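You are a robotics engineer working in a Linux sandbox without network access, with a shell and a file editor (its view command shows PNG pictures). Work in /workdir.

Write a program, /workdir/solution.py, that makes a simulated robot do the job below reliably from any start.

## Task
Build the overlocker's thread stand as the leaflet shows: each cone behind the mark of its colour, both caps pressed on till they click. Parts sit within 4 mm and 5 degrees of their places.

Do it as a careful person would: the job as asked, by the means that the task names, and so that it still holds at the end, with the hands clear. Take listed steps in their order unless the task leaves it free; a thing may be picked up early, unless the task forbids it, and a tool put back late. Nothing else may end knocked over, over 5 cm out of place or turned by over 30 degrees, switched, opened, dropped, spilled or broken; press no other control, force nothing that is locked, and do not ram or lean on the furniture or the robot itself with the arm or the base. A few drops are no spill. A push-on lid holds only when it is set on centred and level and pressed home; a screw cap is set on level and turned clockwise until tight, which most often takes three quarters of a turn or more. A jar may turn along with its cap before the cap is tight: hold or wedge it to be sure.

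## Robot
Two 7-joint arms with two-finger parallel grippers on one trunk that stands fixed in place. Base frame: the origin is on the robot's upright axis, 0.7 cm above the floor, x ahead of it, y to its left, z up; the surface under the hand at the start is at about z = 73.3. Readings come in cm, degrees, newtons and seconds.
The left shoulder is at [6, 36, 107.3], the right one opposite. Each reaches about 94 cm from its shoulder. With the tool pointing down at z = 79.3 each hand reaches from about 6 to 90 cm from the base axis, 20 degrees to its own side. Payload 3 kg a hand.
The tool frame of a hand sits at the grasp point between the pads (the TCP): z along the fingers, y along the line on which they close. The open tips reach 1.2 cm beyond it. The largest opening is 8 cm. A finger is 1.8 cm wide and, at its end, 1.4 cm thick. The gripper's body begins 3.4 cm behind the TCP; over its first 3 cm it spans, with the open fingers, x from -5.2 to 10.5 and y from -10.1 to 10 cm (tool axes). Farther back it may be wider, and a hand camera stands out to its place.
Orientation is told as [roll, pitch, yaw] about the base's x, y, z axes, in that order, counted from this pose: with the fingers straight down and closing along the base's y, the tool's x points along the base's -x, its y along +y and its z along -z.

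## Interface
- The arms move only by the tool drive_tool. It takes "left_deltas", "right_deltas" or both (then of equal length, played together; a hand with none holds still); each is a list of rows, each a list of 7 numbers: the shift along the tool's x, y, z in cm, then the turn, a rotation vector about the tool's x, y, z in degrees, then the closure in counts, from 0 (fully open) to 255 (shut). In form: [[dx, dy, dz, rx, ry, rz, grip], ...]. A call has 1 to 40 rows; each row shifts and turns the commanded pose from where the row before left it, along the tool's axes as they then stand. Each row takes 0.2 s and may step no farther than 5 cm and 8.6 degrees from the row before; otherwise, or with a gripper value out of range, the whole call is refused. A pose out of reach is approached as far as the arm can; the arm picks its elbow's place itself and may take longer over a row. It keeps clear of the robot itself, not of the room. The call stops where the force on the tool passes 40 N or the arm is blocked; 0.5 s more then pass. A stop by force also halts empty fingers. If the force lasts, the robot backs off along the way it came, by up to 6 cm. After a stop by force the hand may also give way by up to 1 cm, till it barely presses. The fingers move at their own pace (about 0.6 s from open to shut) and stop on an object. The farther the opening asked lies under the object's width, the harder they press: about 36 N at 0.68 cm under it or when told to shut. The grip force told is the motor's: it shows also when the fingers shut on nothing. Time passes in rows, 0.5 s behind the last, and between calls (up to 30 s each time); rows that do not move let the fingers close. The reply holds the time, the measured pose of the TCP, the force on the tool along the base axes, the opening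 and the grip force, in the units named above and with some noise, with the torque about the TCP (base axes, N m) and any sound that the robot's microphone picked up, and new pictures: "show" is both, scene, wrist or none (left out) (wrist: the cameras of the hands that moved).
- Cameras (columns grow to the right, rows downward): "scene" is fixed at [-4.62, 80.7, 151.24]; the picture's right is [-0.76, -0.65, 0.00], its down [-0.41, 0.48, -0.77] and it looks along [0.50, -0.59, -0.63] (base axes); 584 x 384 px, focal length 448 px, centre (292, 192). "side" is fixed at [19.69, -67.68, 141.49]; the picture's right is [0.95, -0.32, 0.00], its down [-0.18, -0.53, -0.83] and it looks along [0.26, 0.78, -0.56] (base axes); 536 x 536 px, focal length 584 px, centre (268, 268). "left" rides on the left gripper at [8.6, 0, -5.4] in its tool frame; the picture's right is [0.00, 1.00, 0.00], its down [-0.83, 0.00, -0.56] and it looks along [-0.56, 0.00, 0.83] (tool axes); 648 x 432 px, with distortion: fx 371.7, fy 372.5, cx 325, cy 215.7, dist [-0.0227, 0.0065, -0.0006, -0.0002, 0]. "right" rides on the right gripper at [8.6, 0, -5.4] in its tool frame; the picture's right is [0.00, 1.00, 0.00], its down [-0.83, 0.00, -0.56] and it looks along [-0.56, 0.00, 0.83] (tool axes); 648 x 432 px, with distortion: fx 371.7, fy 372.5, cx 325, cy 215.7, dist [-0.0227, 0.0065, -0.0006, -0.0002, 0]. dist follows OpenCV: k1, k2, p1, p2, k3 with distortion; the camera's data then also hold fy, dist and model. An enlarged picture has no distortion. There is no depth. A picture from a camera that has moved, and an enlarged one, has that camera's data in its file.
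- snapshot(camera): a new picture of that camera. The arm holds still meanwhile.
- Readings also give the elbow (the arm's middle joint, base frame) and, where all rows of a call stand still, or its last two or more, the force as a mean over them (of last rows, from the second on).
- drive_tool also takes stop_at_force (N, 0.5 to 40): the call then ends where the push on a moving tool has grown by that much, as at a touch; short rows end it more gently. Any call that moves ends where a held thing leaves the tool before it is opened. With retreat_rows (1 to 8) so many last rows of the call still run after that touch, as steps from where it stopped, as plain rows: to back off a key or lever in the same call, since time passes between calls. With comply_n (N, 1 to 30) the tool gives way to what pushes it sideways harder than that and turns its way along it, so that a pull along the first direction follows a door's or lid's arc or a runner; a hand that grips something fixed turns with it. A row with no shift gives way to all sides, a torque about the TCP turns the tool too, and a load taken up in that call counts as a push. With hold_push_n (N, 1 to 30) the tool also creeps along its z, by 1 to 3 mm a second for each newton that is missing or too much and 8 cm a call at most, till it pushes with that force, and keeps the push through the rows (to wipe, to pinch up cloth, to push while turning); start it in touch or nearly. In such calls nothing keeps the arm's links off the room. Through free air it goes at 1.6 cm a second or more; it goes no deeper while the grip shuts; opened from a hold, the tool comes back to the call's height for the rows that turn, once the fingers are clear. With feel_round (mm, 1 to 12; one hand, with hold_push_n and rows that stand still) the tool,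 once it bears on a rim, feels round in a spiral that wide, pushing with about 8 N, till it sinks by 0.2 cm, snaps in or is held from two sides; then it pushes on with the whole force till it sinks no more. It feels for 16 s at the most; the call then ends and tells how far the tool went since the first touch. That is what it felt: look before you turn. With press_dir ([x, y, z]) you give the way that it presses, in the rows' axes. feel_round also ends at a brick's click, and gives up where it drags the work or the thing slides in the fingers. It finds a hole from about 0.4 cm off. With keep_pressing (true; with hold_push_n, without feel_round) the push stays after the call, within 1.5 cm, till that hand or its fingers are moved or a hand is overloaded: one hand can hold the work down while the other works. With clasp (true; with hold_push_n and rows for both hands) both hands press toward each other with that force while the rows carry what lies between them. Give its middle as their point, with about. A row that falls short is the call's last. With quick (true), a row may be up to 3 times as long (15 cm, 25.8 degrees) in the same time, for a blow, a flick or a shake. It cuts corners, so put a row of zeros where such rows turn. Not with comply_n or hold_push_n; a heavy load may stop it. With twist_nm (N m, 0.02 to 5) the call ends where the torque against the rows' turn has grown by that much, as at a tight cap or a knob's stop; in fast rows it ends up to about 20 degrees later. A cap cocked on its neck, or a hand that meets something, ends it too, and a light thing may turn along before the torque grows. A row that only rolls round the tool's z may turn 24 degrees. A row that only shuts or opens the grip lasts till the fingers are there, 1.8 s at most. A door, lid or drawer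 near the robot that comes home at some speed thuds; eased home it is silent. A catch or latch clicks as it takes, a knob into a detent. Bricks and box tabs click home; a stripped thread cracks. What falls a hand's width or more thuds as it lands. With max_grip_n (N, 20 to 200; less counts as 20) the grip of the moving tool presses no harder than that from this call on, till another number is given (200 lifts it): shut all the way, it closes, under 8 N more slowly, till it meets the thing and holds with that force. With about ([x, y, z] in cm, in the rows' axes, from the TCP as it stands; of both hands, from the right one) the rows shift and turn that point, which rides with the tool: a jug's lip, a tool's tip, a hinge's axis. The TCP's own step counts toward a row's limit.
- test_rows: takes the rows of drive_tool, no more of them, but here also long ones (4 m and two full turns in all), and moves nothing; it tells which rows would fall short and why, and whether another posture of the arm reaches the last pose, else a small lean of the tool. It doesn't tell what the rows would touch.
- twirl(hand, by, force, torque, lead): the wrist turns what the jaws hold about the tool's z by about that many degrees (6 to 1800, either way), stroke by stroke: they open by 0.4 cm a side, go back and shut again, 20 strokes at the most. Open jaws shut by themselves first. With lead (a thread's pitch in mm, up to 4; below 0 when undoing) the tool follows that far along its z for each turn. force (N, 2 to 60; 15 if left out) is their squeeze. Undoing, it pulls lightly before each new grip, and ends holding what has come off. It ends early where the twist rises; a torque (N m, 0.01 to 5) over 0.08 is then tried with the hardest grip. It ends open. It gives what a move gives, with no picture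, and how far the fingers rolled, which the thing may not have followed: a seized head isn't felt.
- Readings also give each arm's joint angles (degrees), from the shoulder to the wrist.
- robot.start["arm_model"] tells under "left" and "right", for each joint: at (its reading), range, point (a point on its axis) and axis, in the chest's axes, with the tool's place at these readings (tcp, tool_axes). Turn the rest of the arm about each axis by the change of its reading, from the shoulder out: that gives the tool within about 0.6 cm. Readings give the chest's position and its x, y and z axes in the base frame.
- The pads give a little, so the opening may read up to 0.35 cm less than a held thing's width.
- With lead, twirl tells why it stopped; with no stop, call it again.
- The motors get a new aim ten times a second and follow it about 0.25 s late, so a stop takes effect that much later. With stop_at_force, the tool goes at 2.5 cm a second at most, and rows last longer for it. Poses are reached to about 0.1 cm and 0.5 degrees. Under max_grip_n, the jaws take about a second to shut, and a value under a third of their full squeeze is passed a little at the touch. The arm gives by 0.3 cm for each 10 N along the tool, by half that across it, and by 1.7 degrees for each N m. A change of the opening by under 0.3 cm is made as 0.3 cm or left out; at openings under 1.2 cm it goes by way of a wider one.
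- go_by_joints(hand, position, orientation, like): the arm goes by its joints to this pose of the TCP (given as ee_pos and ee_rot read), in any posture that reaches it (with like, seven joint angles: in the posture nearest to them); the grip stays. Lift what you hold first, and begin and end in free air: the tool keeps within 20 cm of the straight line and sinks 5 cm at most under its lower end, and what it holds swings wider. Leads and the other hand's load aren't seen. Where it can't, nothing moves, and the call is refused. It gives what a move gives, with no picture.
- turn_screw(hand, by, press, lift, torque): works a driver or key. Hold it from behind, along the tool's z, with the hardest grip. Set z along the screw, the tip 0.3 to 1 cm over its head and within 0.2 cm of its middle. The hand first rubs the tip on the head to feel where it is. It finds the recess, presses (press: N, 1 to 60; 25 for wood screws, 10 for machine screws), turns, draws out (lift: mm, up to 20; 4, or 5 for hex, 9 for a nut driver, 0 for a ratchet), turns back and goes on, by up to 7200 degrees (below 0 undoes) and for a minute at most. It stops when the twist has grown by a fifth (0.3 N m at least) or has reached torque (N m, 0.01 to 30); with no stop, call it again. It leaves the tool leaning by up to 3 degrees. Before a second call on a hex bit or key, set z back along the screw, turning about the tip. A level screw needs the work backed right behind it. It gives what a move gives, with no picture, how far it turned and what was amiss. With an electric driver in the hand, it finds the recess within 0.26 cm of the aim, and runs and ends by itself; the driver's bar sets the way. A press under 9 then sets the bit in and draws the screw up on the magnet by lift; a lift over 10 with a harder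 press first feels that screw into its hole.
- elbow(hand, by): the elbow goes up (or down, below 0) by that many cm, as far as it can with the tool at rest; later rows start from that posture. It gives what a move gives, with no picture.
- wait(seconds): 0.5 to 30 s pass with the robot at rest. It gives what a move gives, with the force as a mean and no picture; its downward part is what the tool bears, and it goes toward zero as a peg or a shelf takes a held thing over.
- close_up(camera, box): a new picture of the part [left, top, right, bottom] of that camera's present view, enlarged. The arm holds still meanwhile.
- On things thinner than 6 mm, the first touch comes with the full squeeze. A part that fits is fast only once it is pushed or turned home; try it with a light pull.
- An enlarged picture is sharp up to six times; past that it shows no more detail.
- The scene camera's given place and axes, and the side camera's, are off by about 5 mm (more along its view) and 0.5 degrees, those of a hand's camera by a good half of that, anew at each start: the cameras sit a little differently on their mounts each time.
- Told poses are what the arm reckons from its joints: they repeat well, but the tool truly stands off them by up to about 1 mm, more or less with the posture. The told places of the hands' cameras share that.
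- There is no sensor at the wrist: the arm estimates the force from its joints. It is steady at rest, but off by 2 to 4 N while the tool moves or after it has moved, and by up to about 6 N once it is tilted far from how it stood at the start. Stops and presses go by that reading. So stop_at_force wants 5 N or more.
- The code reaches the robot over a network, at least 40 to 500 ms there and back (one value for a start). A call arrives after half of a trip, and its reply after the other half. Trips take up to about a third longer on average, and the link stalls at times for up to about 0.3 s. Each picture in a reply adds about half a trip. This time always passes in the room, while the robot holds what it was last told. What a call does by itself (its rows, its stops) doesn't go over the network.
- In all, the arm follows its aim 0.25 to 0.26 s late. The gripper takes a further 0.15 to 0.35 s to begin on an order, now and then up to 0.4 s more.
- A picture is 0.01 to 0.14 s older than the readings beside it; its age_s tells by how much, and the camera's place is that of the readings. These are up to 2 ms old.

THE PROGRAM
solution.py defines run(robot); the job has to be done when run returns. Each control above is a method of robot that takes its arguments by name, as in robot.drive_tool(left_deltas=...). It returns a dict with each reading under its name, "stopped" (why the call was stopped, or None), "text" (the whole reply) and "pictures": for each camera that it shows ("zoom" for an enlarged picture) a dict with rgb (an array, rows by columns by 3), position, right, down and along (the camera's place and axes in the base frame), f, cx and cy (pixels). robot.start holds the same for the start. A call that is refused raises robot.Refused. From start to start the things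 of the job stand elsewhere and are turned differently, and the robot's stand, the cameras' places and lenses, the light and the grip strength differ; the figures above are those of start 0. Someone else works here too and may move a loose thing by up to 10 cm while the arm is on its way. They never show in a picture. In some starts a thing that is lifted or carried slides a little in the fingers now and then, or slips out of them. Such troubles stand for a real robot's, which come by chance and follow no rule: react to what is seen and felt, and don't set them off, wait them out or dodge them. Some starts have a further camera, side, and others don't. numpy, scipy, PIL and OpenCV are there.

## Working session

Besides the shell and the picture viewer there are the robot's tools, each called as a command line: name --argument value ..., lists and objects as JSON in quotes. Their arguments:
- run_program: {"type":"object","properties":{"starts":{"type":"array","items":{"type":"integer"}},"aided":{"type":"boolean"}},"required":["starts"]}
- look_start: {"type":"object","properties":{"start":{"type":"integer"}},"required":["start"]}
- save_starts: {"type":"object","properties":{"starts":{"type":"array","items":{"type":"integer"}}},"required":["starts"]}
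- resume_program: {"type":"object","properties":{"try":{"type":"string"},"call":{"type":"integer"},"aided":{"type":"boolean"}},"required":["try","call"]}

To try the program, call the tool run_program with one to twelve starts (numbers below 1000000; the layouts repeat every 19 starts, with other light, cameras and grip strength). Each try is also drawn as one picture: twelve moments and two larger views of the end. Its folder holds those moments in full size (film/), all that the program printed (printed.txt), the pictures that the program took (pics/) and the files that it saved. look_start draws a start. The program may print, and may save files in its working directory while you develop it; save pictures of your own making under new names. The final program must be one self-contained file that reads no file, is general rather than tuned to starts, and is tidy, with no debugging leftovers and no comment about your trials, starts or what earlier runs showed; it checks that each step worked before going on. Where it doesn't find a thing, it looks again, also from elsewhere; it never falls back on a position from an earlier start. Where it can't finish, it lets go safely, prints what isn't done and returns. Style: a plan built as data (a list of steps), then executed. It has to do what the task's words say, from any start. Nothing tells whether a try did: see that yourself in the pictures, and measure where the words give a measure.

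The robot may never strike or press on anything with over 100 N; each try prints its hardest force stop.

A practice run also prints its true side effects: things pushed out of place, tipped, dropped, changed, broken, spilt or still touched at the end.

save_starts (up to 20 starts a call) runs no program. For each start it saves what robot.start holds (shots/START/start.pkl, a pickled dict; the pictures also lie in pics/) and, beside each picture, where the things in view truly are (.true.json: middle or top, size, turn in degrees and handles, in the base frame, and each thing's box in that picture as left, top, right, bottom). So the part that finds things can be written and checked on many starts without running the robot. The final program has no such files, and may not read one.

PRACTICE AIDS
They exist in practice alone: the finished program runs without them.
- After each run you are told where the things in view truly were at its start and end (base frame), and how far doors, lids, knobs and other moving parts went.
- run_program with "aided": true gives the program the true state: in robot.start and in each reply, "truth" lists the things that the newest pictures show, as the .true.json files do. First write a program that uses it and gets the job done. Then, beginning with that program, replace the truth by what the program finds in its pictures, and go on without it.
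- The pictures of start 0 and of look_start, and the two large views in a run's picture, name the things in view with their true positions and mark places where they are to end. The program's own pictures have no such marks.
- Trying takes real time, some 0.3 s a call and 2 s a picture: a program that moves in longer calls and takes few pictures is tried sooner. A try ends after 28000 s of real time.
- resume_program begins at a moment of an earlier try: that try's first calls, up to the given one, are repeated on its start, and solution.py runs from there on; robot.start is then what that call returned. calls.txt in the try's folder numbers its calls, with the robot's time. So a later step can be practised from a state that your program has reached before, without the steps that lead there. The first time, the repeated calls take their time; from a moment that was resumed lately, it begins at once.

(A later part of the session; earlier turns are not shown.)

```bash
cd /workdir && cat src/0_head.py src/1_geometry.py src/2_pictures.py
```

```text
"""Builds the overlocker's thread stand: dishes, adapters, cones, masts, guide rail, caps.

The hand cameras are calibrated on the stand's coloured marks. Parts are found by colour and
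measured by fitting their outlines: on the table, in the fingers and on their seats.
Units are cm, degrees and newtons.
"""
import copy
import itertools
from collections import Counter
from contextlib import suppress
from dataclasses import dataclass, replace

import cv2
import numpy as np
from numpy.linalg import norm
from scipy.optimize import least_squares
from scipy.spatial import cKDTree
from scipy.spatial.transform import Rotation

# ---------------------------------------------------------------- geometry

UP = np.array([0.0, 0.0, 1.0])
TOOL_DOWN = np.diag([-1.0, 1.0, -1.0])


def unit(v):
    return v / np.maximum(norm(v, axis=-1, keepdims=True), 1e-12)


def turn(vector_deg):
    return Rotation.from_rotvec(vector_deg, degrees=True).as_matrix()


def turn_of(matrix):
    return Rotation.from_matrix(matrix).as_rotvec(degrees=True)


def tool_axes(roll, pitch, yaw):
    return Rotation.from_euler("xyz", [roll, pitch, yaw], degrees=True).as_matrix() @ TOOL_DOWN


def angle_between(a, b):
    return float(np.degrees(np.arctan2(norm(np.cross(a, b)), np.dot(a, b))))


def swing(a, b):
    """The shortest turn that takes direction a to direction b."""
    return turn(unit(np.cross(a, np.add(b, [1e-9, 2e-9, 3e-9]))) * angle_between(a, b))


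class Pose:
    """A place p and axes R."""

    def __init__(self, p=(0, 0, 0), R=None):
        self.p = np.array(p, float)
        self.R = np.eye(3) if R is None else np.asarray(R, float)

    def __call__(self, points):
        return np.asarray(points, float) @ self.R.T + self.p

    def __mul__(self, other):
        return Pose(self(other.p), self.R @ other.R)

    def inverse(self):
        return Pose(-self.R.T @ self.p, self.R.T)

    def shifted(self, by):
        return Pose(self.p + by, self.R)

    def at_height(self, z):
        return Pose([*self.p[:2], z], self.R)

    def turned(self, R, about):
        return Pose(about + R @ (self.p - about), R @ self.R)

    @property
    def axis(self):
        return self.R[:, 2]

    @property
    def heading(self):
        return float(np.degrees(np.arctan2(self.R[1, 0], self.R[0, 0])))


def level(p, heading=0.0):
    return Pose(p, turn([0, 0, heading]))


def grid(*ranges):
    return np.array(list(itertools.product(*ranges)), float)


def span(half, step):
    n = int(np.ceil(half / step))
    return np.linspace(-half, half, 2 * n + 1)


def ring(radius, z, n=48, centre=(0, 0)):
    a = np.arange(n) * 2 * np.pi / n
    return np.c_[centre[0] + radius * np.cos(a), centre[1] + radius * np.sin(a), np.full(n, z)]


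def rectangle(centre, half_a, half_b):
    """Points round a rectangle, at most 1 cm apart."""
    a, b = np.array(half_a, float), np.array(half_b, float)
    corners = np.array(centre, float) + np.array([a + b, b - a, -a - b, a - b, a + b])
    return np.concatenate([np.linspace(p, q, int(np.ceil(norm(q - p))), endpoint=False)
                           for p, q in zip(corners, corners[1:])])


# ---------------------------------------------------------------- pictures

# Colours against the table's own, in log units: red over green, blue over green, brightness.
COLOURS = {
    "yellow": ((0.15, 0.52), (-9.0, -0.45), (-1.6, 9.0)),
    "green": ((-9.0, -0.22), (-1.2, 0.05), (-1.6, 9.0)),
    "red": ((0.55, 9.0), (-0.15, 0.7), (-2.6, 9.0)),
    "blue": ((-9.0, 0.05), (0.48, 9.0), (-2.2, 9.0)),
    "orange": ((0.55, 1.3), (-9.0, -0.12), (-1.9, 9.0)),
    "wood": ((0.22, 0.55), (-0.5, -0.03), (-1.4, 0.3)),
    "white": ((0.04, 0.2), (0.085, 0.3), (-0.42, 9.0)),
    "steel": ((0.04, 0.2), (0.085, 0.3), (-0.9, 9.0)),
    "cream": ((0.08, 0.22), (-0.03, 0.14), (-0.3, 9.0)),
    "black": ((0.035, 0.25), (0.1, 0.42), (-9.0, -0.42)),
    "slate": ((-0.1, 0.06), (0.17, 0.42), (-1.5, 0.1)),
    "table": ((-0.1, 0.065), (-0.13, 0.085), (-1.2, 0.6)),
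}


class View:
    """A picture by a hand's camera, with the tool's pose. mount corrects the camera's told place."""

    def __init__(self, picture, tool, mount):
        self.picture, self.tool = picture, tool
        self.rgb = np.ascontiguousarray(picture["rgb"], np.float32)
        self.smooth = cv2.GaussianBlur(self.rgb, (0, 0), 0.8)
        axes = np.array([picture["right"], picture["down"], picture["along"]], float).T
        self.told = Pose(picture["position"], Rotation.from_matrix(axes).as_matrix())
        self.pose = self.told * mount
        self.f = np.array([picture["f"], picture.get("fy", picture["f"])], float)
        self.c = np.array([picture["cx"], picture["cy"]], float) - 0.5
        self.dist = np.array(picture.get("dist", np.zeros(5)), float)
        self.size = np.array(self.rgb.shape[1::-1])
        self.hidden = np.zeros(self.rgb.shape[:2], np.uint8)
        self.tones = None
        self.fields = {}

    def distort(self, xy):
        k1, k2, p1, p2, k3 = self.dist
        x, y = xy[..., 0], xy[..., 1]
        r2 = np.minimum(x * x + y * y, 2.0)
        k = 1 + r2 * (k1 + r2 * (k2 + r2 * k3))
        return np.stack([x * k + 2 * p1 * x * y + p2 * (r2 + 2 * x * x),
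                         y * k + p1 * (r2 + 2 * y * y) + 2 * p2 * x * y], -1)

    def project(self, points, pose=None):
        pose = pose or self.pose
        q = (np.asarray(points, float) - pose.p) @ pose.R
        return self.distort(np.clip(q[..., :2] / np.maximum(q[..., 2:], 0.05), -9, 9)) * self.f + self.c

    def rays(self, pixels):
        seen = (np.asarray(pixels, float) - self.c) / self.f
        xy = seen.copy()
        for _ in range(8):
            xy += seen - self.distort(xy)
        return unit(np.concatenate([xy, np.ones_like(xy[..., :1])], -1)) @ self.pose.R.T

    def on_level(self, pixels, z):
        rays = self.rays(pixels)
        return self.pose.p + rays * (z - self.pose.p[2]) / np.minimum(rays[..., 2:], -1e-3)

    def scale(self, point):
        """Pixels per cm at that point."""
        return self.f[0] / max((point - self.pose.p) @ self.pose.axis, 1.0)

    def lookup(self, image, pixels):
        index = np.clip(np.round(pixels), 0, self.size - 1).astype(int)
        return image[index[..., 1], index[..., 0]]

    def shows(self, pixels, margin=3):
        inside = np.all((pixels >= margin) & (pixels <= self.size - 1 - margin), -1)
        return inside & (self.lookup(self.hidden, pixels) == 0)

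    def hide(self, points):
        """Leaves out of all measurements what the convex solid round these points covers."""
        hull = cv2.convexHull(np.round(self.project(points)).astype(np.int32))
        cv2.fillConvexPoly(self.hidden, hull, 1)

    def without(self, solids):
        """The same picture with these solids hidden."""
        view = copy.copy(self)
        view.hidden = self.hidden.copy()
        for points in solids:
            view.hide(points)
        return view

    def hues(self):
        """The same picture without light and shade."""
        view = copy.copy(self)
        view.smooth, view.fields = 128 * np.exp(np.clip(self.tones, -0.3, 0.3) * np.float32([2, 2, 0])), {}
        return view

    def balance(self, tint=None):
        """Rates all colours against the table's, whose tint may be known. Returns the tint."""
        r, g, b = np.moveaxis(np.log(self.smooth + 2), 2, 0)
        tones = np.dstack([r - g, b - g, g])
        if tint is None:
            greenness = g - (r + b) / 2
            table = (greenness > 0.09) & (greenness < 0.3) & (r - g > -0.3) & (b < g)
        else:
            table = norm(tones[..., :2] - tint, axis=2) < 0.08
        table &= (g > np.log(45)) & (self.hidden == 0)
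        if table.mean() > 0.02:
            reference = np.median(tones[table], 0)
        else:
            reference = np.r_[np.median(tones, (0, 1))[:2] if tint is None else tint, np.percentile(g, 75)]
        self.tones = (tones - reference).astype(np.float32)
        return reference[:2]

    def mask(self, colour):
        low, high = zip(*COLOURS[colour])
        return (cv2.inRange(self.tones, low, high) > 0) & (self.hidden == 0)

    def blobs(self, colour, z, least, most):
        """The pixels of each patch of that colour whose area on the level z lies in the range."""
        mask = cv2.morphologyEx(self.mask(colour).astype(np.uint8), cv2.MORPH_CLOSE, np.ones((3, 3)))
        mask = cv2.morphologyEx(mask, cv2.MORPH_OPEN, np.ones((5, 5)))
        count, labels, stats, centres = cv2.connectedComponentsWithStats(mask)
        found = []
        for i in range(1, count):
            area = stats[i, cv2.CC_STAT_AREA] / self.scale(self.on_level(centres[i], z)) ** 2
            if least <= area <= most:
                found.append(np.argwhere(labels == i)[:, ::-1].astype(float))
        return found

    def edge_field(self, blur):
        """The doubled direction of the edge at each pixel; its length tells how clear it is."""
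        if blur not in self.fields:
            image = cv2.GaussianBlur(np.log(self.smooth + 15), (0, 0), blur)
            gx, gy = (cv2.Sobel(image, cv2.CV_32F, *d) / 8 for d in ((1, 0), (0, 1)))
            xx, yy, xy = (gx * gx).sum(2), (gy * gy).sum(2), (gx * gy).sum(2)
            self.fields[blur] = np.dstack([xx - yy, 2 * xy]) / (xx + yy + (0.06 / blur) ** 2)[..., None]
        return self.fields[blur]

    def normals(self, points, tangents):
        pixels = self.project(points)
        along = unit(self.project(points + 0.01 * tangents) - pixels)
        return pixels, along[:, ::-1] * [1, -1]

    def nearest_edges(self, pixels, normals, reach):
        """How far along each normal the best edge lies, and how clear it is (0 to 1)."""
        steps = np.arange(-reach - 2, reach + 2.01, 0.5)
        lines = pixels[:, None] + steps[:, None] * normals[:, None]
        along = (normals[:, ::-1] * [1, -1])[:, None]
        colour = np.mean([cv2.remap(self.smooth, (lines + k * along).astype(np.float32), None,
                                    cv2.INTER_LINEAR, borderMode=cv2.BORDER_REPLICATE)
                          for k in (-1.5, 0, 1.5)], 0)
        slope = norm(colour[:, 4:] - colour[:, :-4], axis=2)
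        before, here, after, steps = slope[:, :-2], slope[:, 1:-1], slope[:, 2:], steps[3:-3]
        peaks = here * (here >= before) * (here > after)
        best = np.arange(len(pixels)), np.argmax(peaks * np.exp(-(steps / reach) ** 2), 1)
        bend = np.minimum(before[best] - 2 * here[best] + after[best], -1e-6)
        offsets = steps[best[1]] + 0.25 * np.clip((before[best] - after[best]) / bend, -1, 1)
        return offsets, np.clip((peaks[best] / (colour.mean((1, 2)) + 15) - 0.03) / 0.07, 0, 1)


# ---------------------------------------------------------------- fitting outlines

class Shape:
    """The edges that a thing shows: outlines of convex pieces, and loops with the normals of their faces."""

    def __init__(self, pieces=(), loops=()):
        self.pieces, self.loops = list(pieces), list(loops)
        self.points = np.concatenate(self.pieces + [loop for loop, _ in self.loops])

    def edges(self, view, pose, count=160):
        """Points and tangents of the edges in sight, in the thing's own frame."""
        eye = pose.inverse()(view.pose.p)
        lines = [piece[cv2.convexHull(view.project(pose(piece)).astype(np.float32), returnPoints=False)[:, 0]]
                 for piece in self.pieces]
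        facing = [np.ones(len(line), bool) for line in lines]
        lines += [loop for loop, _ in self.loops]
        facing = np.concatenate(facing + [(unit(eye - loop) * normals).sum(1) > 0.17 for loop, normals in self.loops])
        if not facing.any():
            return np.zeros((0, 3)), np.zeros((0, 3))
        a, b = np.concatenate(lines)[facing], np.concatenate([np.roll(line, -1, 0) for line in lines])[facing]
        lengths = np.minimum(norm(view.project(pose(b)) - view.project(pose(a)), axis=1), 3000) + 1e-9
        ends = np.cumsum(lengths)
        at = np.arange(0, ends[-1], 2.5)
        i = np.searchsorted(ends, at)
        points = b[i] + ((ends[i] - at) / lengths[i])[:, None] * (a[i] - b[i])
        seen = np.flatnonzero(view.shows(view.project(pose(points))))
        if len(seen) > count:
            seen = seen[np.linspace(0, len(seen) - 1, count).astype(int)]
        return points[seen], unit(b - a)[i[seen]]


def nudged(pose, frame, change):
    """The pose, shifted by change[:3] and turned by change[3:] in and about the frame."""
    return pose.turned(turn(frame.R @ change[3:]), frame.p).shifted(frame.R @ change[:3])


def search(shape, views, pose, frame, changes, step):
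    """The best of the nudged poses, which lie about step apart, by how well the edges match."""
    turns, shifts = turn(changes[:, 3:] @ frame.R.T), changes[:, :3] @ frame.R.T + frame.p
    scores, total = np.zeros(len(changes)), 0
    for view in views:
        points, tangents = shape.edges(view, pose, 90)
        if len(points) < 8:
            continue
        _, n = view.normals(pose(points), tangents @ pose.R.T)
        wanted = np.c_[n[:, 0] ** 2 - n[:, 1] ** 2, 2 * n[:, 0] * n[:, 1]]
        field = view.edge_field(int(np.clip(round(0.5 * step * view.scale(pose(points).mean(0))), 1, 6)))
        pixels = view.project((pose(points) - frame.p) @ turns.transpose(0, 2, 1) + shifts[:, None])
        scores += (np.maximum((view.lookup(field, pixels) * wanted).sum(2), 0) ** 2 * view.shows(pixels)).sum(1)
        total += len(points)
    remoteness = norm(changes / np.maximum(abs(changes).max(0), 1e-9), axis=1)
    best = np.argmax(scores / max(total, 1) - 0.02 * remoteness)
    return nudged(pose, frame, changes[best]), scores[best] / max(total, 1)


def refine(shape, views, pose, frame, freedom, reaches=(4, 3, 2, 2)):
    """Draws the pose onto the edges; freedom is how far it is expected to shift and turn.

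    Returns the pose and the share of its edges that the pictures confirm.
    """
    freedom, change, support = np.array(freedom, float), np.zeros(6), 0.0
    for reach in reaches:
        now = nudged(pose, frame, change * freedom)
        slopes, offsets, weights, slack = [], [], [], []
        for view in views:
            points, tangents = shape.edges(view, now)
            if len(points) < 8:
                continue
            points = now(points)
            pixels, normals = view.normals(points, tangents @ now.R.T)
            offset, weight = view.nearest_edges(pixels, normals, reach)
            moves = [np.tile(a, (len(points), 1)) for a in frame.R.T]
            moves += [np.radians(np.cross(a, points - frame.p)) for a in frame.R.T]
            moved = view.project(points + 1e-3 * np.array(moves))
            slopes.append(((moved - pixels) * normals).sum(2).T * 1e3 * freedom)
            offsets.append(offset)
            weights.append(weight)
            slack.append(np.full(len(points), max(1.0, 0.03 * view.scale(points.mean(0)))))
        if not slopes:
            return pose, 0.0
        slopes, offsets, weights, slack = map(np.concatenate, (slopes, offsets, weights, slack))
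        step = np.zeros(6)
        for softness in (reach, reach / 2, 0.7, 0.7):
            w = weights / (1 + ((offsets - slopes @ step) / (softness * slack)) ** 2) ** 2 / slack ** 2
            step = np.linalg.solve((slopes.T * w) @ slopes + np.eye(6), (slopes.T * w) @ offsets - change)
        change += step
        support = float(np.mean((abs(offsets - slopes @ step) < slack) * np.minimum(2 * weights, 1)))
    return nudged(pose, frame, change * freedom), support


def colour_map(views, colours, points):
    """For each point, the share of the pictures of it in which it has one of these colours."""
    hits, seen = np.zeros(points.shape[:-1]), np.zeros(points.shape[:-1])
    for view in views:
        pixels = view.project(points)
        shown = view.shows(pixels)
        seen += shown
        hits += shown & view.lookup(np.any([view.mask(colour) for colour in colours], 0), pixels)
    return hits / np.maximum(seen, 1)


def colour_match(views, colour, places, pattern):
    """For each place (x, y, z, heading), the colour's share on a pattern of points that is put there."""
    points = pattern @ turn(places[:, 3:] * UP).transpose(0, 2, 1) + places[:, None, :3]
    return colour_map(views, [colour], points).mean(1)
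```

```bash
cd /workdir && cat src/3_things.py
```

```text
# ---------------------------------------------------------------- the things

# The stand's frame: origin on the plate between the middle pins, x away from the marks.
PLATE_THICKNESS = 1.4
PIN_Y, PIN_HEIGHT = (11.4, 3.8, -3.8, -11.4), 8.6
SOCKET_Y, SOCKET_HEIGHT = (17.2, -17.2), 3.8
MARK_X, MARK_COLOURS = -4.2, ("yellow", "green", "red", "blue")
MAST_SHOULDER, MAST_LENGTH = 16.5, 18.6
BLOCK_SIZE, BLOCK_HOLES_Y, BLOCK_FLOOR = (3.6, 11.0, 3.4), (3.2, -3.2), 0.4
RAIL_SIZE, RAIL_REST_HEIGHT = (2.0, 37.0, 1.0), 1.2
LEAFLET_SIZE, LEAFLET_LEAN = (42.0, 29.7), Pose(R=turn([0, 25, 0]))


def rings(*profile):
    return np.concatenate([ring(radius, z) for radius, z in profile])


def box_loops(size):
    """The faces of a box that stands on the origin."""
    half = np.diag(size) / 2
    return [(rectangle(half[2] + sign * half[k], half[k - 1], half[k - 2]), sign * np.eye(3)[k])
            for k in range(3) for sign in (1, -1)]


STAND = Shape(loops=[(rectangle([MARK_X, y, 0.03], [0.8, 0, 0], [0, 2.2, 0]), UP) for y in PIN_Y]
              + [(ring(0.7, SOCKET_HEIGHT, centre=(0, y)), UP) for y in SOCKET_Y])
PAD_OUTLINE = np.array([(0.7, 5.02, 1.12), (0.7, 3.99, 1.12), (0.25, 4.01, 1.19), (0, 4.1, 1.21),
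                        (-0.25, 4.02, 1.25), (-0.7, 4.03, 1.13), (-0.87, 3.99, 0.6), (-0.87, 4.15, 0.34),
                        (-0.87, 4.01, 0.12), (-0.87, 4.01, -0.51), (-0.87, 4.84, -0.53), (0.87, 4.84, -0.53),
                        (0.87, 4.96, -0.52), (0.87, 4.97, 0.86)])
OPEN_PADS = Shape(loops=[(PAD_OUTLINE * [1, sign, 1], np.eye(3)[0]) for sign in (1, -1)])
BLOCK = Shape(loops=box_loops(BLOCK_SIZE))
LEAFLET = Shape([LEAFLET_LEAN(box_loops((0, *LEAFLET_SIZE))[0][0])])


@dataclass(frozen=True, eq=False)
class Kind:
    """A sort of part. Its frame has the origin in the middle of its foot and z upward."""
    name: str
    shape: Shape
    radius: float
    height: float
    areas: tuple        # of its patch of colour in a picture
    widths: tuple       # between the pads
    hold_at: tuple      # the TCP's height over its foot as it stands, lies or stands on its head
    tilts: tuple        # the tilts at which it can be let go on the table, the best first

    @property
    def slack(self):
        """How far it can slide down in the fingers and still be held."""
        return max(self.height - self.hold_at[0], 0)


DISH = Kind("dish",
            Shape([rings((2.7, 0), (2.7, 1.2))],
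                  [(ring(2.7, 1.2), UP), (ring(2.45, 1.2), UP), (ring(0.45, 0.3), UP),
                   (ring(2.7, 0), -UP), (ring(0.45, 0), -UP)]),
            radius=2.7, height=1.2, areas=(6, 45), widths=(4.8, 5.7), hold_at=(1.4, 0.9, 0.6),
            tilts=(0, 20, 45, 70, 97))
ADAPTER = Kind("adapter",
               Shape([rings((1.6, 0), (1.3, 2.9), (1.16, 3.2))],
                     [(ring(1.16, 3.2), UP), (ring(0.44, 3.2), UP), (ring(0.44, 0), -UP), (ring(1.6, 0), -UP)]),
               radius=1.6, height=3.2, areas=(1.5, 20), widths=(2.2, 3.4), hold_at=(2.8, 2.0, 1.0),
               tilts=(0, 12, 24, 96, 110))
CONE = Kind("cone",
            Shape([rings((2.35, 0.6), (2.7, 1.2), (2.2, 9.2), (1.9, 9.7))],
                  [(ring(1.9, 9.7), UP), (ring(1.02, 10.5), UP), (ring(0.72, 10.5), UP), (ring(2.07, 0), -UP)]),
            radius=2.7, height=10.5, areas=(7, 110), widths=(4.0, 5.6), hold_at=(8.0, 8.0, 2.4),
            tilts=(0, 8, 94))
MAST = Kind("mast",
            Shape([rings((0.6, 0), (0.6, MAST_SHOULDER)), rings((0.4, MAST_SHOULDER), (0.4, 18.35), (0.2, MAST_LENGTH))],
                  [(ring(0.6, MAST_SHOULDER), UP), (ring(0.2, MAST_LENGTH), UP)]),
            radius=0.6, height=MAST_LENGTH, areas=(6, 30), widths=(0.7, 1.5), hold_at=(15.7, 10.5, 10.5),
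            tilts=(90,))
# A lying mast mirrors the table in its flanks; only a core, a little over its axis, looks like steel.
MAST_CORE, MAST_CORE_RISE = Shape([piece * [0.7, 0.7, 1] for piece in MAST.shape.pieces]), 0.18
RAIL = Kind("rail",
            Shape(loops=box_loops(RAIL_SIZE) + [(ring(0.5, z, 24, (0, y)), (2 * z - 1) * UP)
                                                for y in PIN_Y + SOCKET_Y for z in (0, 1)]),
            radius=1.0, height=1.0, areas=(12, 160), widths=(0.6, 2.4), hold_at=(1.38, 0.5, 0.5),
            tilts=(0, 25, 48))
CAP = Kind("cap",
           Shape([rings((1.0, 0), (1.0, 1.6), (0.5, 2.0))],
                 [(ring(1.0, 1.6), ring(0.62, 0.78)), (ring(1.0, 0), -UP), (ring(0.43, 0), -UP)]),
           radius=1.0, height=2.0, areas=(1.2, 9), widths=(1.5, 2.3), hold_at=(1.45, 1.1, 0.6),
           tilts=(0, 12, 24, 90, 104))


@dataclass(eq=False)
class Part:
    kind: Kind
    colour: str
    pose: Pose
    score: float = 1.0

    @property
    def centre(self):
        return self.pose(UP * self.kind.height / 2)

    @property
    def tilt(self):
        return angle_between(self.pose.axis, UP)

    @property
    def sort(self):
        return self.kind, self.colour

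    def moved(self, by):
        return replace(self, pose=by * self.pose)

    def flipped(self):
        return replace(self, pose=self.pose.turned(turn(self.pose.R[:, 1] * 180), self.centre))
```

```bash
cd /workdir && cat src/4_finding.py
```

```text
# ---------------------------------------------------------------- finding things

def find_stand(view, rough_z):
    """The stand's pose and the colours of its marks, pin by pin, if all four are in the picture."""
    spots = [(colour, view.on_level(blob.mean(0), rough_z))
             for colour in MARK_COLOURS for blob in view.blobs(colour, rough_z, 2.5, 16)]
    length = PIN_Y[0] - PIN_Y[-1]
    for (_, first), (_, last) in itertools.permutations(spots, 2):
        if not 0.7 < norm(first - last) / length < 1.4:
            continue
        wanted = np.linspace(first, last, 4)
        row = [min(spots, key=lambda spot: norm(spot[1] - place)) for place in wanted]
        colours = [colour for colour, _ in row]
        if len(set(colours)) < 4 or norm([place for _, place in row] - wanted, axis=1).max() > 0.6:
            continue
        middle = view.pose.p + (wanted.mean(0) - view.pose.p) * length / norm(first - last)
        across = np.cross(first - last, UP)
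        pose = level(middle, np.degrees(np.arctan2(across[1], across[0]))) * Pose([-MARK_X, 0, 0])
        plate = view.project(pose(grid((-2, -1, 0, 1), span(15, 1), [0])))
        if view.lookup(view.mask("slate"), plate).mean() < 0.3:
            continue
        pose, support = refine(STAND, [view], pose, pose, (2, 2, 2, 0, 0, 3), (5, 3, 2, 2))
        if support > 0.6:
            return pose, colours
    return None, None


def sighting(shape, view, pose, changes, freedom):
    """Where a shape's edges lie in one picture: its points, their pixels, normals and weights."""
    pose, _ = search(shape, [view], pose, pose, changes, 0.15)
    pose, support = refine(shape, [view], pose, pose, freedom, (6, 4, 3, 2, 2))
    points, tangents = shape.edges(view, pose)
    if support < 0.65 or len(points) < 120:
        return None
    pixels, normals = view.normals(pose(points), tangents @ pose.R.T)
    offsets, weights = view.nearest_edges(pixels, normals, 2)
    return points, pixels + offsets[:, None] * normals, normals, weights * (abs(offsets) < 1.2)


def calibrate(stand, views):
    """Finds the stand and the error of a camera's mount together, from the marks and the open pads."""
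    marks = [(view, sighting(STAND, view, stand, grid(span(1.5, 0.15), span(1.5, 0.15), span(1, 0.5), [0], [0], [0]),
                             (2, 2, 2, 0.5, 0.5, 2))) for view in views]
    pads = [(view, sighting(OPEN_PADS, View(view.picture, view.tool, Pose()), view.tool,
                            grid(span(1, 0.15), span(0.7, 0.15), span(1, 0.15), [0], [0], [0]),
                            (1, 1, 1, 0.3, 0.3, 0.3))) for view in views]
    marks, pads = ([pair for pair in pairs if pair[1]] for pairs in (marks, pads))
    expected = np.array([2, 2, 2, 0.1, 0.1, 3, 0.3, 0.3, 0.5, 0.3, 0.3, 0.3])

    def errors(x, view, seen, pose):
        points, targets, normals, weights = seen
        camera = view.told * Pose(x[6:9], turn(x[9:]))
        return ((view.project(pose(points), camera) - targets) * normals).sum(1) * weights

    def misfit(x):
        return np.concatenate([errors(x, view, seen, nudged(stand, stand, x[:6])) for view, seen in marks]
                              + [errors(x, view, seen, view.tool) / 2 for view, seen in pads] + [x / expected])

    while len(marks) >= 3:
        x = least_squares(misfit, np.zeros(12), x_scale=expected).x
        pose = nudged(stand, stand, x[:6])
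        misses = [np.sqrt(np.mean(errors(x, view, seen, pose) ** 2)) for view, seen in marks]
        if max(misses) < 1.0:
            return level(pose.p, pose.heading), Pose(x[6:9], turn(x[9:]))
        marks.pop(int(np.argmax(misses)))
    return None, None


def colour_share(view, kind, colour, pose):
    """How much of the part's place in the picture has its colour, and how much of it is in sight."""
    middle = UP * kind.height / 2
    skin = (kind.shape.pieces or [kind.shape.points])[0][::3] - middle
    pixels = view.project(pose(middle + np.r_[0.85 * skin, 0.55 * skin]))
    shown = view.shows(pixels)
    return (view.lookup(view.mask(colour), pixels) & shown).sum() / max(shown.sum(), 1), shown.mean()


def fit_resting(views, kind, pose, within):
    """Fits a round part that rests like this, somewhere near."""
    frame = Pose(pose(UP * kind.height / 2))
    step = max(within / 8, 0.05)
    pose, _ = search(kind.shape, views, pose, frame, grid(span(within, step), span(within, step), *[[0]] * 4), step)
    spin = 0 if abs(pose.axis[2]) > 0.99 else 10
    reach = max(3, min(10, 0.15 * views[0].scale(frame.p)))
    return refine(kind.shape, views, pose, Pose(pose(UP * kind.height / 2)), (0.5, 0.5, 0, 0, 0, spin),
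                  (reach, 0.7 * reach, 2, 2))


def find_upright(views, kind, colour, table_z, allowed):
    """The round parts of that kind and colour that stand on the table, the surest first."""
    fits = []
    for view in views:
        for blob in view.blobs(colour, table_z + kind.height / 2, *kind.areas):
            middle = view.on_level(blob.mean(0), table_z + kind.height / 2)
            if allowed(middle):
                fits.append(fit_resting([view], kind, Pose([*middle[:2], table_z]), 0.5 + 0.45 * kind.radius)
                            + (view,))
    found = []
    for pose, support, view in fits:
        shares = [share for share, shown in (colour_share(other, kind, colour, pose) for other in views) if shown > 0.6]
        score = support * min(1.0, 0.1 + colour_share(view, kind, colour, pose)[1])
        if score > 0.5 and shares and np.median(shares) > 0.3:
            found.append(Part(kind, colour, pose, score))
    found.sort(key=lambda part: -part.score)
    return [part for n, part in enumerate(found)
            if all(norm(part.centre - better.centre) > 1.7 * kind.radius for better in found[:n])]


def directions(count):
    """Directions spread evenly over the sphere, straight up and down among them."""
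    z, around = np.linspace(1, -1, count), np.arange(count) * np.pi * (3 - np.sqrt(5))
    return np.c_[np.sqrt(1 - z * z) * np.cos(around), np.sqrt(1 - z * z) * np.sin(around), z]


def carve(views, colour, blob, table_z):
    """Points of space that lie in the first picture's blob and have its colour in the other pictures."""
    heights = table_z + np.arange(0.2, 16, 0.2)
    points = views[0].on_level(blob[::len(blob) // 400 + 1], heights[:, None, None]).reshape(-1, 3)
    votes = np.zeros(len(points))
    for view in views[1:]:
        pixels = view.project(points)
        vote = 3 * view.mask(colour) - 1 - 4 * (view.mask("table") | view.mask("slate"))
        votes += view.lookup(vote, pixels) * view.shows(pixels)
    return points[votes >= max(np.sort(votes)[-len(points) // 100] - 1, 2)]


def rough_poses(kind, cloud):
    """Poses in which a part may fill the cloud, the cloud's frame, and shifts to try in that frame."""
    axes = np.linalg.svd(cloud - cloud.mean(0), full_matrices=False)[2].T
    frame, along = Pose(cloud.mean(0), axes * np.linalg.det(axes)), axes[:, 0]
    if kind is RAIL:
        turns = [turn(along * roll) @ swing([0, 1, 0], along) for roll in range(0, 180, 15)]
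    else:
        turns = [swing(UP, axis) for axis in np.r_[[along, -along], directions(0 if kind is MAST else 150)]]
    unseen = abs(np.ptp(kind.shape.points, axis=0).max() - np.ptp(cloud @ along))
    poses = [Pose(frame.p, R) * Pose(-UP * kind.height / 2) for R in turns]
    return poses, frame, grid(span(1.2 + unseen / 2, 0.4), span(1.2, 0.4), span(1.2, 0.4), [0], [0], [0])


def evidence(shape, views, part):
    """How much the pictures speak for the part: the length of its edges that show, less that of the others."""
    total = 0.0
    for view in views:
        length = len(shape.edges(view, part.pose, 5000)[0]) / view.scale(part.centre)
        total += length * (search(shape, [view], part.pose, part.pose, np.zeros((1, 6)), 0)[1] - 0.12)
    return total


def settled(views, part, table_z):
    """The freely fitted part, put square on the table or the plate if the pictures agree."""
    if part.kind is MAST:
        return part.moved(Pose(-MAST_CORE_RISE * UP))
    if part.kind is RAIL:
        return part.flipped() if part.tilt > 90 else part
    for floor in (table_z, table_z + PLATE_THICKNESS):
        if part.tilt < 15 and abs(part.pose.p[2] - floor) < 0.5:
            square = Part(*part.sort, *fit_resting(views, part.kind, Pose([*part.centre[:2], floor]), 0.3))
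            if square.score > part.score - 0.1:
                return square
    return part


def fit_any_way(views, kind, colour, blob, table_z):
    """The part that shows as a blob in the first of the pictures, however it lies, or None."""
    cloud, shape, middle = carve(views, colour, blob, table_z), kind.shape, UP * kind.height / 2
    if len(cloud) < 30:
        return None
    if kind is MAST:
        views, shape = [view.hues() for view in views], MAST_CORE
    poses, frame, shifts = rough_poses(kind, cloud)
    rough = sorted((search(shape, views, pose, frame, shifts, 0.4) for pose in poses), key=lambda fit: -fit[1])
    tilts = np.linspace(-60, 60, 5) / max(np.ptp(shape.points, axis=0).max(), 5)
    changes = grid(*[span(0.2, 0.2)] * 3, tilts, *((0,), tilts) if kind is RAIL else (tilts, (0,)))
    parts = []
    for pose in [way for pose, _ in rough[:6] for way in (pose, Part(kind, colour, pose).flipped().pose)]:
        for step in (0.3, 0.15):
            pose, _ = search(shape, views, pose, Pose(pose(middle), pose.R), changes, step)
        parts.append(Part(kind, colour, *refine(shape, views, pose, Pose(pose(middle), pose.R), (0.5, 0.5, 0.5, 8, 8, 2))))
    part = settled(views, max(parts, key=lambda part: evidence(shape, views, part)), table_z)
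    coloured = np.median([colour_share(view, kind, colour, part.pose)[0] for view in views])
    return part if part.score > 0.45 and coloured > 0.5 and part.centre[2] > table_z else None


def long_way(view, blob, z):
    """The middle, the heading across and the length of a longish patch on the level z."""
    points = view.on_level(blob[::3], z)
    along = np.linalg.svd(points - points.mean(0), full_matrices=False)[2][0]
    reach = (points - points.mean(0)) @ along
    middle = points.mean(0) + along * (reach.max() + reach.min()) / 2
    return middle, np.degrees(np.arctan2(-along[0], along[1])), np.ptp(reach)


def find_bar(views, shape, size, colour, floors, allowed):
    """The best fit of a longish box of that colour that lies on one of the floors, and its score."""
    width, length, height = size
    inside = grid((-0.3 * width, 0.3 * width), span(length / 2 - 0.5, 1.5), [height])
    outside = np.r_[grid((-width / 2 - 2, width / 2 + 2), span(length / 2, length / 4), [height]),
                    grid((-0.5, 0, 0.5), (-length / 2 - 0.8, length / 2 + 0.8), [height])]
    guesses = []
    for view in views:
        for blob in view.blobs(colour, floors[0] + height, 0.1 * width * length, 3 * width * length):
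            for floor in floors:
                middle, heading, seen = long_way(view, blob, floor + height)
                if allowed(middle) and 0.25 * length < seen < 1.6 * length:
                    line = level(middle - UP * height, heading)
                    shifts = grid((-0.6, 0, 0.6), span(abs(length - seen) / 2 + 0.1, 0.7), [0])
                    guesses += [[*place, heading] for place in line(shifts)]
    if not guesses:
        return None, 0.0
    guesses = np.array(guesses)
    scores = colour_match(views, colour, guesses, inside) - colour_match(views, colour, guesses, outside)
    best = None, 0.0
    for floor in floors:
        on_floor = np.where(abs(guesses[:, 2] - floor) < 1e-6, scores, -1)
        if on_floor.max() > 0.35:
            guess = guesses[np.argmax(on_floor)]
            pose = level(guess[:3], guess[3])
            changes = grid(span(0.8, 0.2), span(1.2, 0.2), [0], [0], [0], span(60 / length, 20 / length))
            pose, _ = search(shape, views, pose, pose, changes, 0.2)
            fit = refine(shape, views, pose, pose, (0.5, 0.5, 0.01, 0, 0, 2))
            best = max(best, fit, key=lambda found: found[1])
    return best


def find_leaflet(views, stand, wall_x):
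    """The pose of the middle of the leaflet's lower edge, with x to its back."""
    def border(inset, side_inset):
        side = LEAFLET_SIZE[0] / 2 - side_inset
        points = np.r_[grid([0], span(side, 4), [inset]), grid([0], (-side, side), (2, 4, 6, 8, 10))]
        return LEAFLET_LEAN(points)

    pose, score = stand.shifted(-PLATE_THICKNESS * UP), 0.0
    for xs, ys, headings, play in ((np.arange(5, max(wall_x - 12, 20), 1.2), span(36, 3), span(24, 4), 2.0),
                                   (span(1.5, 0.3), span(4, 0.5), span(3, 1), 0.8)):
        changes = grid(xs, ys, [0], headings)
        places = np.c_[pose(changes[:, :3]), pose.heading + changes[:, 3]]
        scores = colour_match(views, "white", places, border(0.8, play)) \
            * colour_match(views, "table", places, border(-1.0, -play))
        best = places[np.argmax(scores)]
        pose, score = level(best[:3], best[3]), scores.max()
    return refine(LEAFLET, views, pose, pose, (0.5, 0.5, 0, 0, 0, 1), (8, 6, 4, 3, 2))[0] if score > 0.25 else None
```

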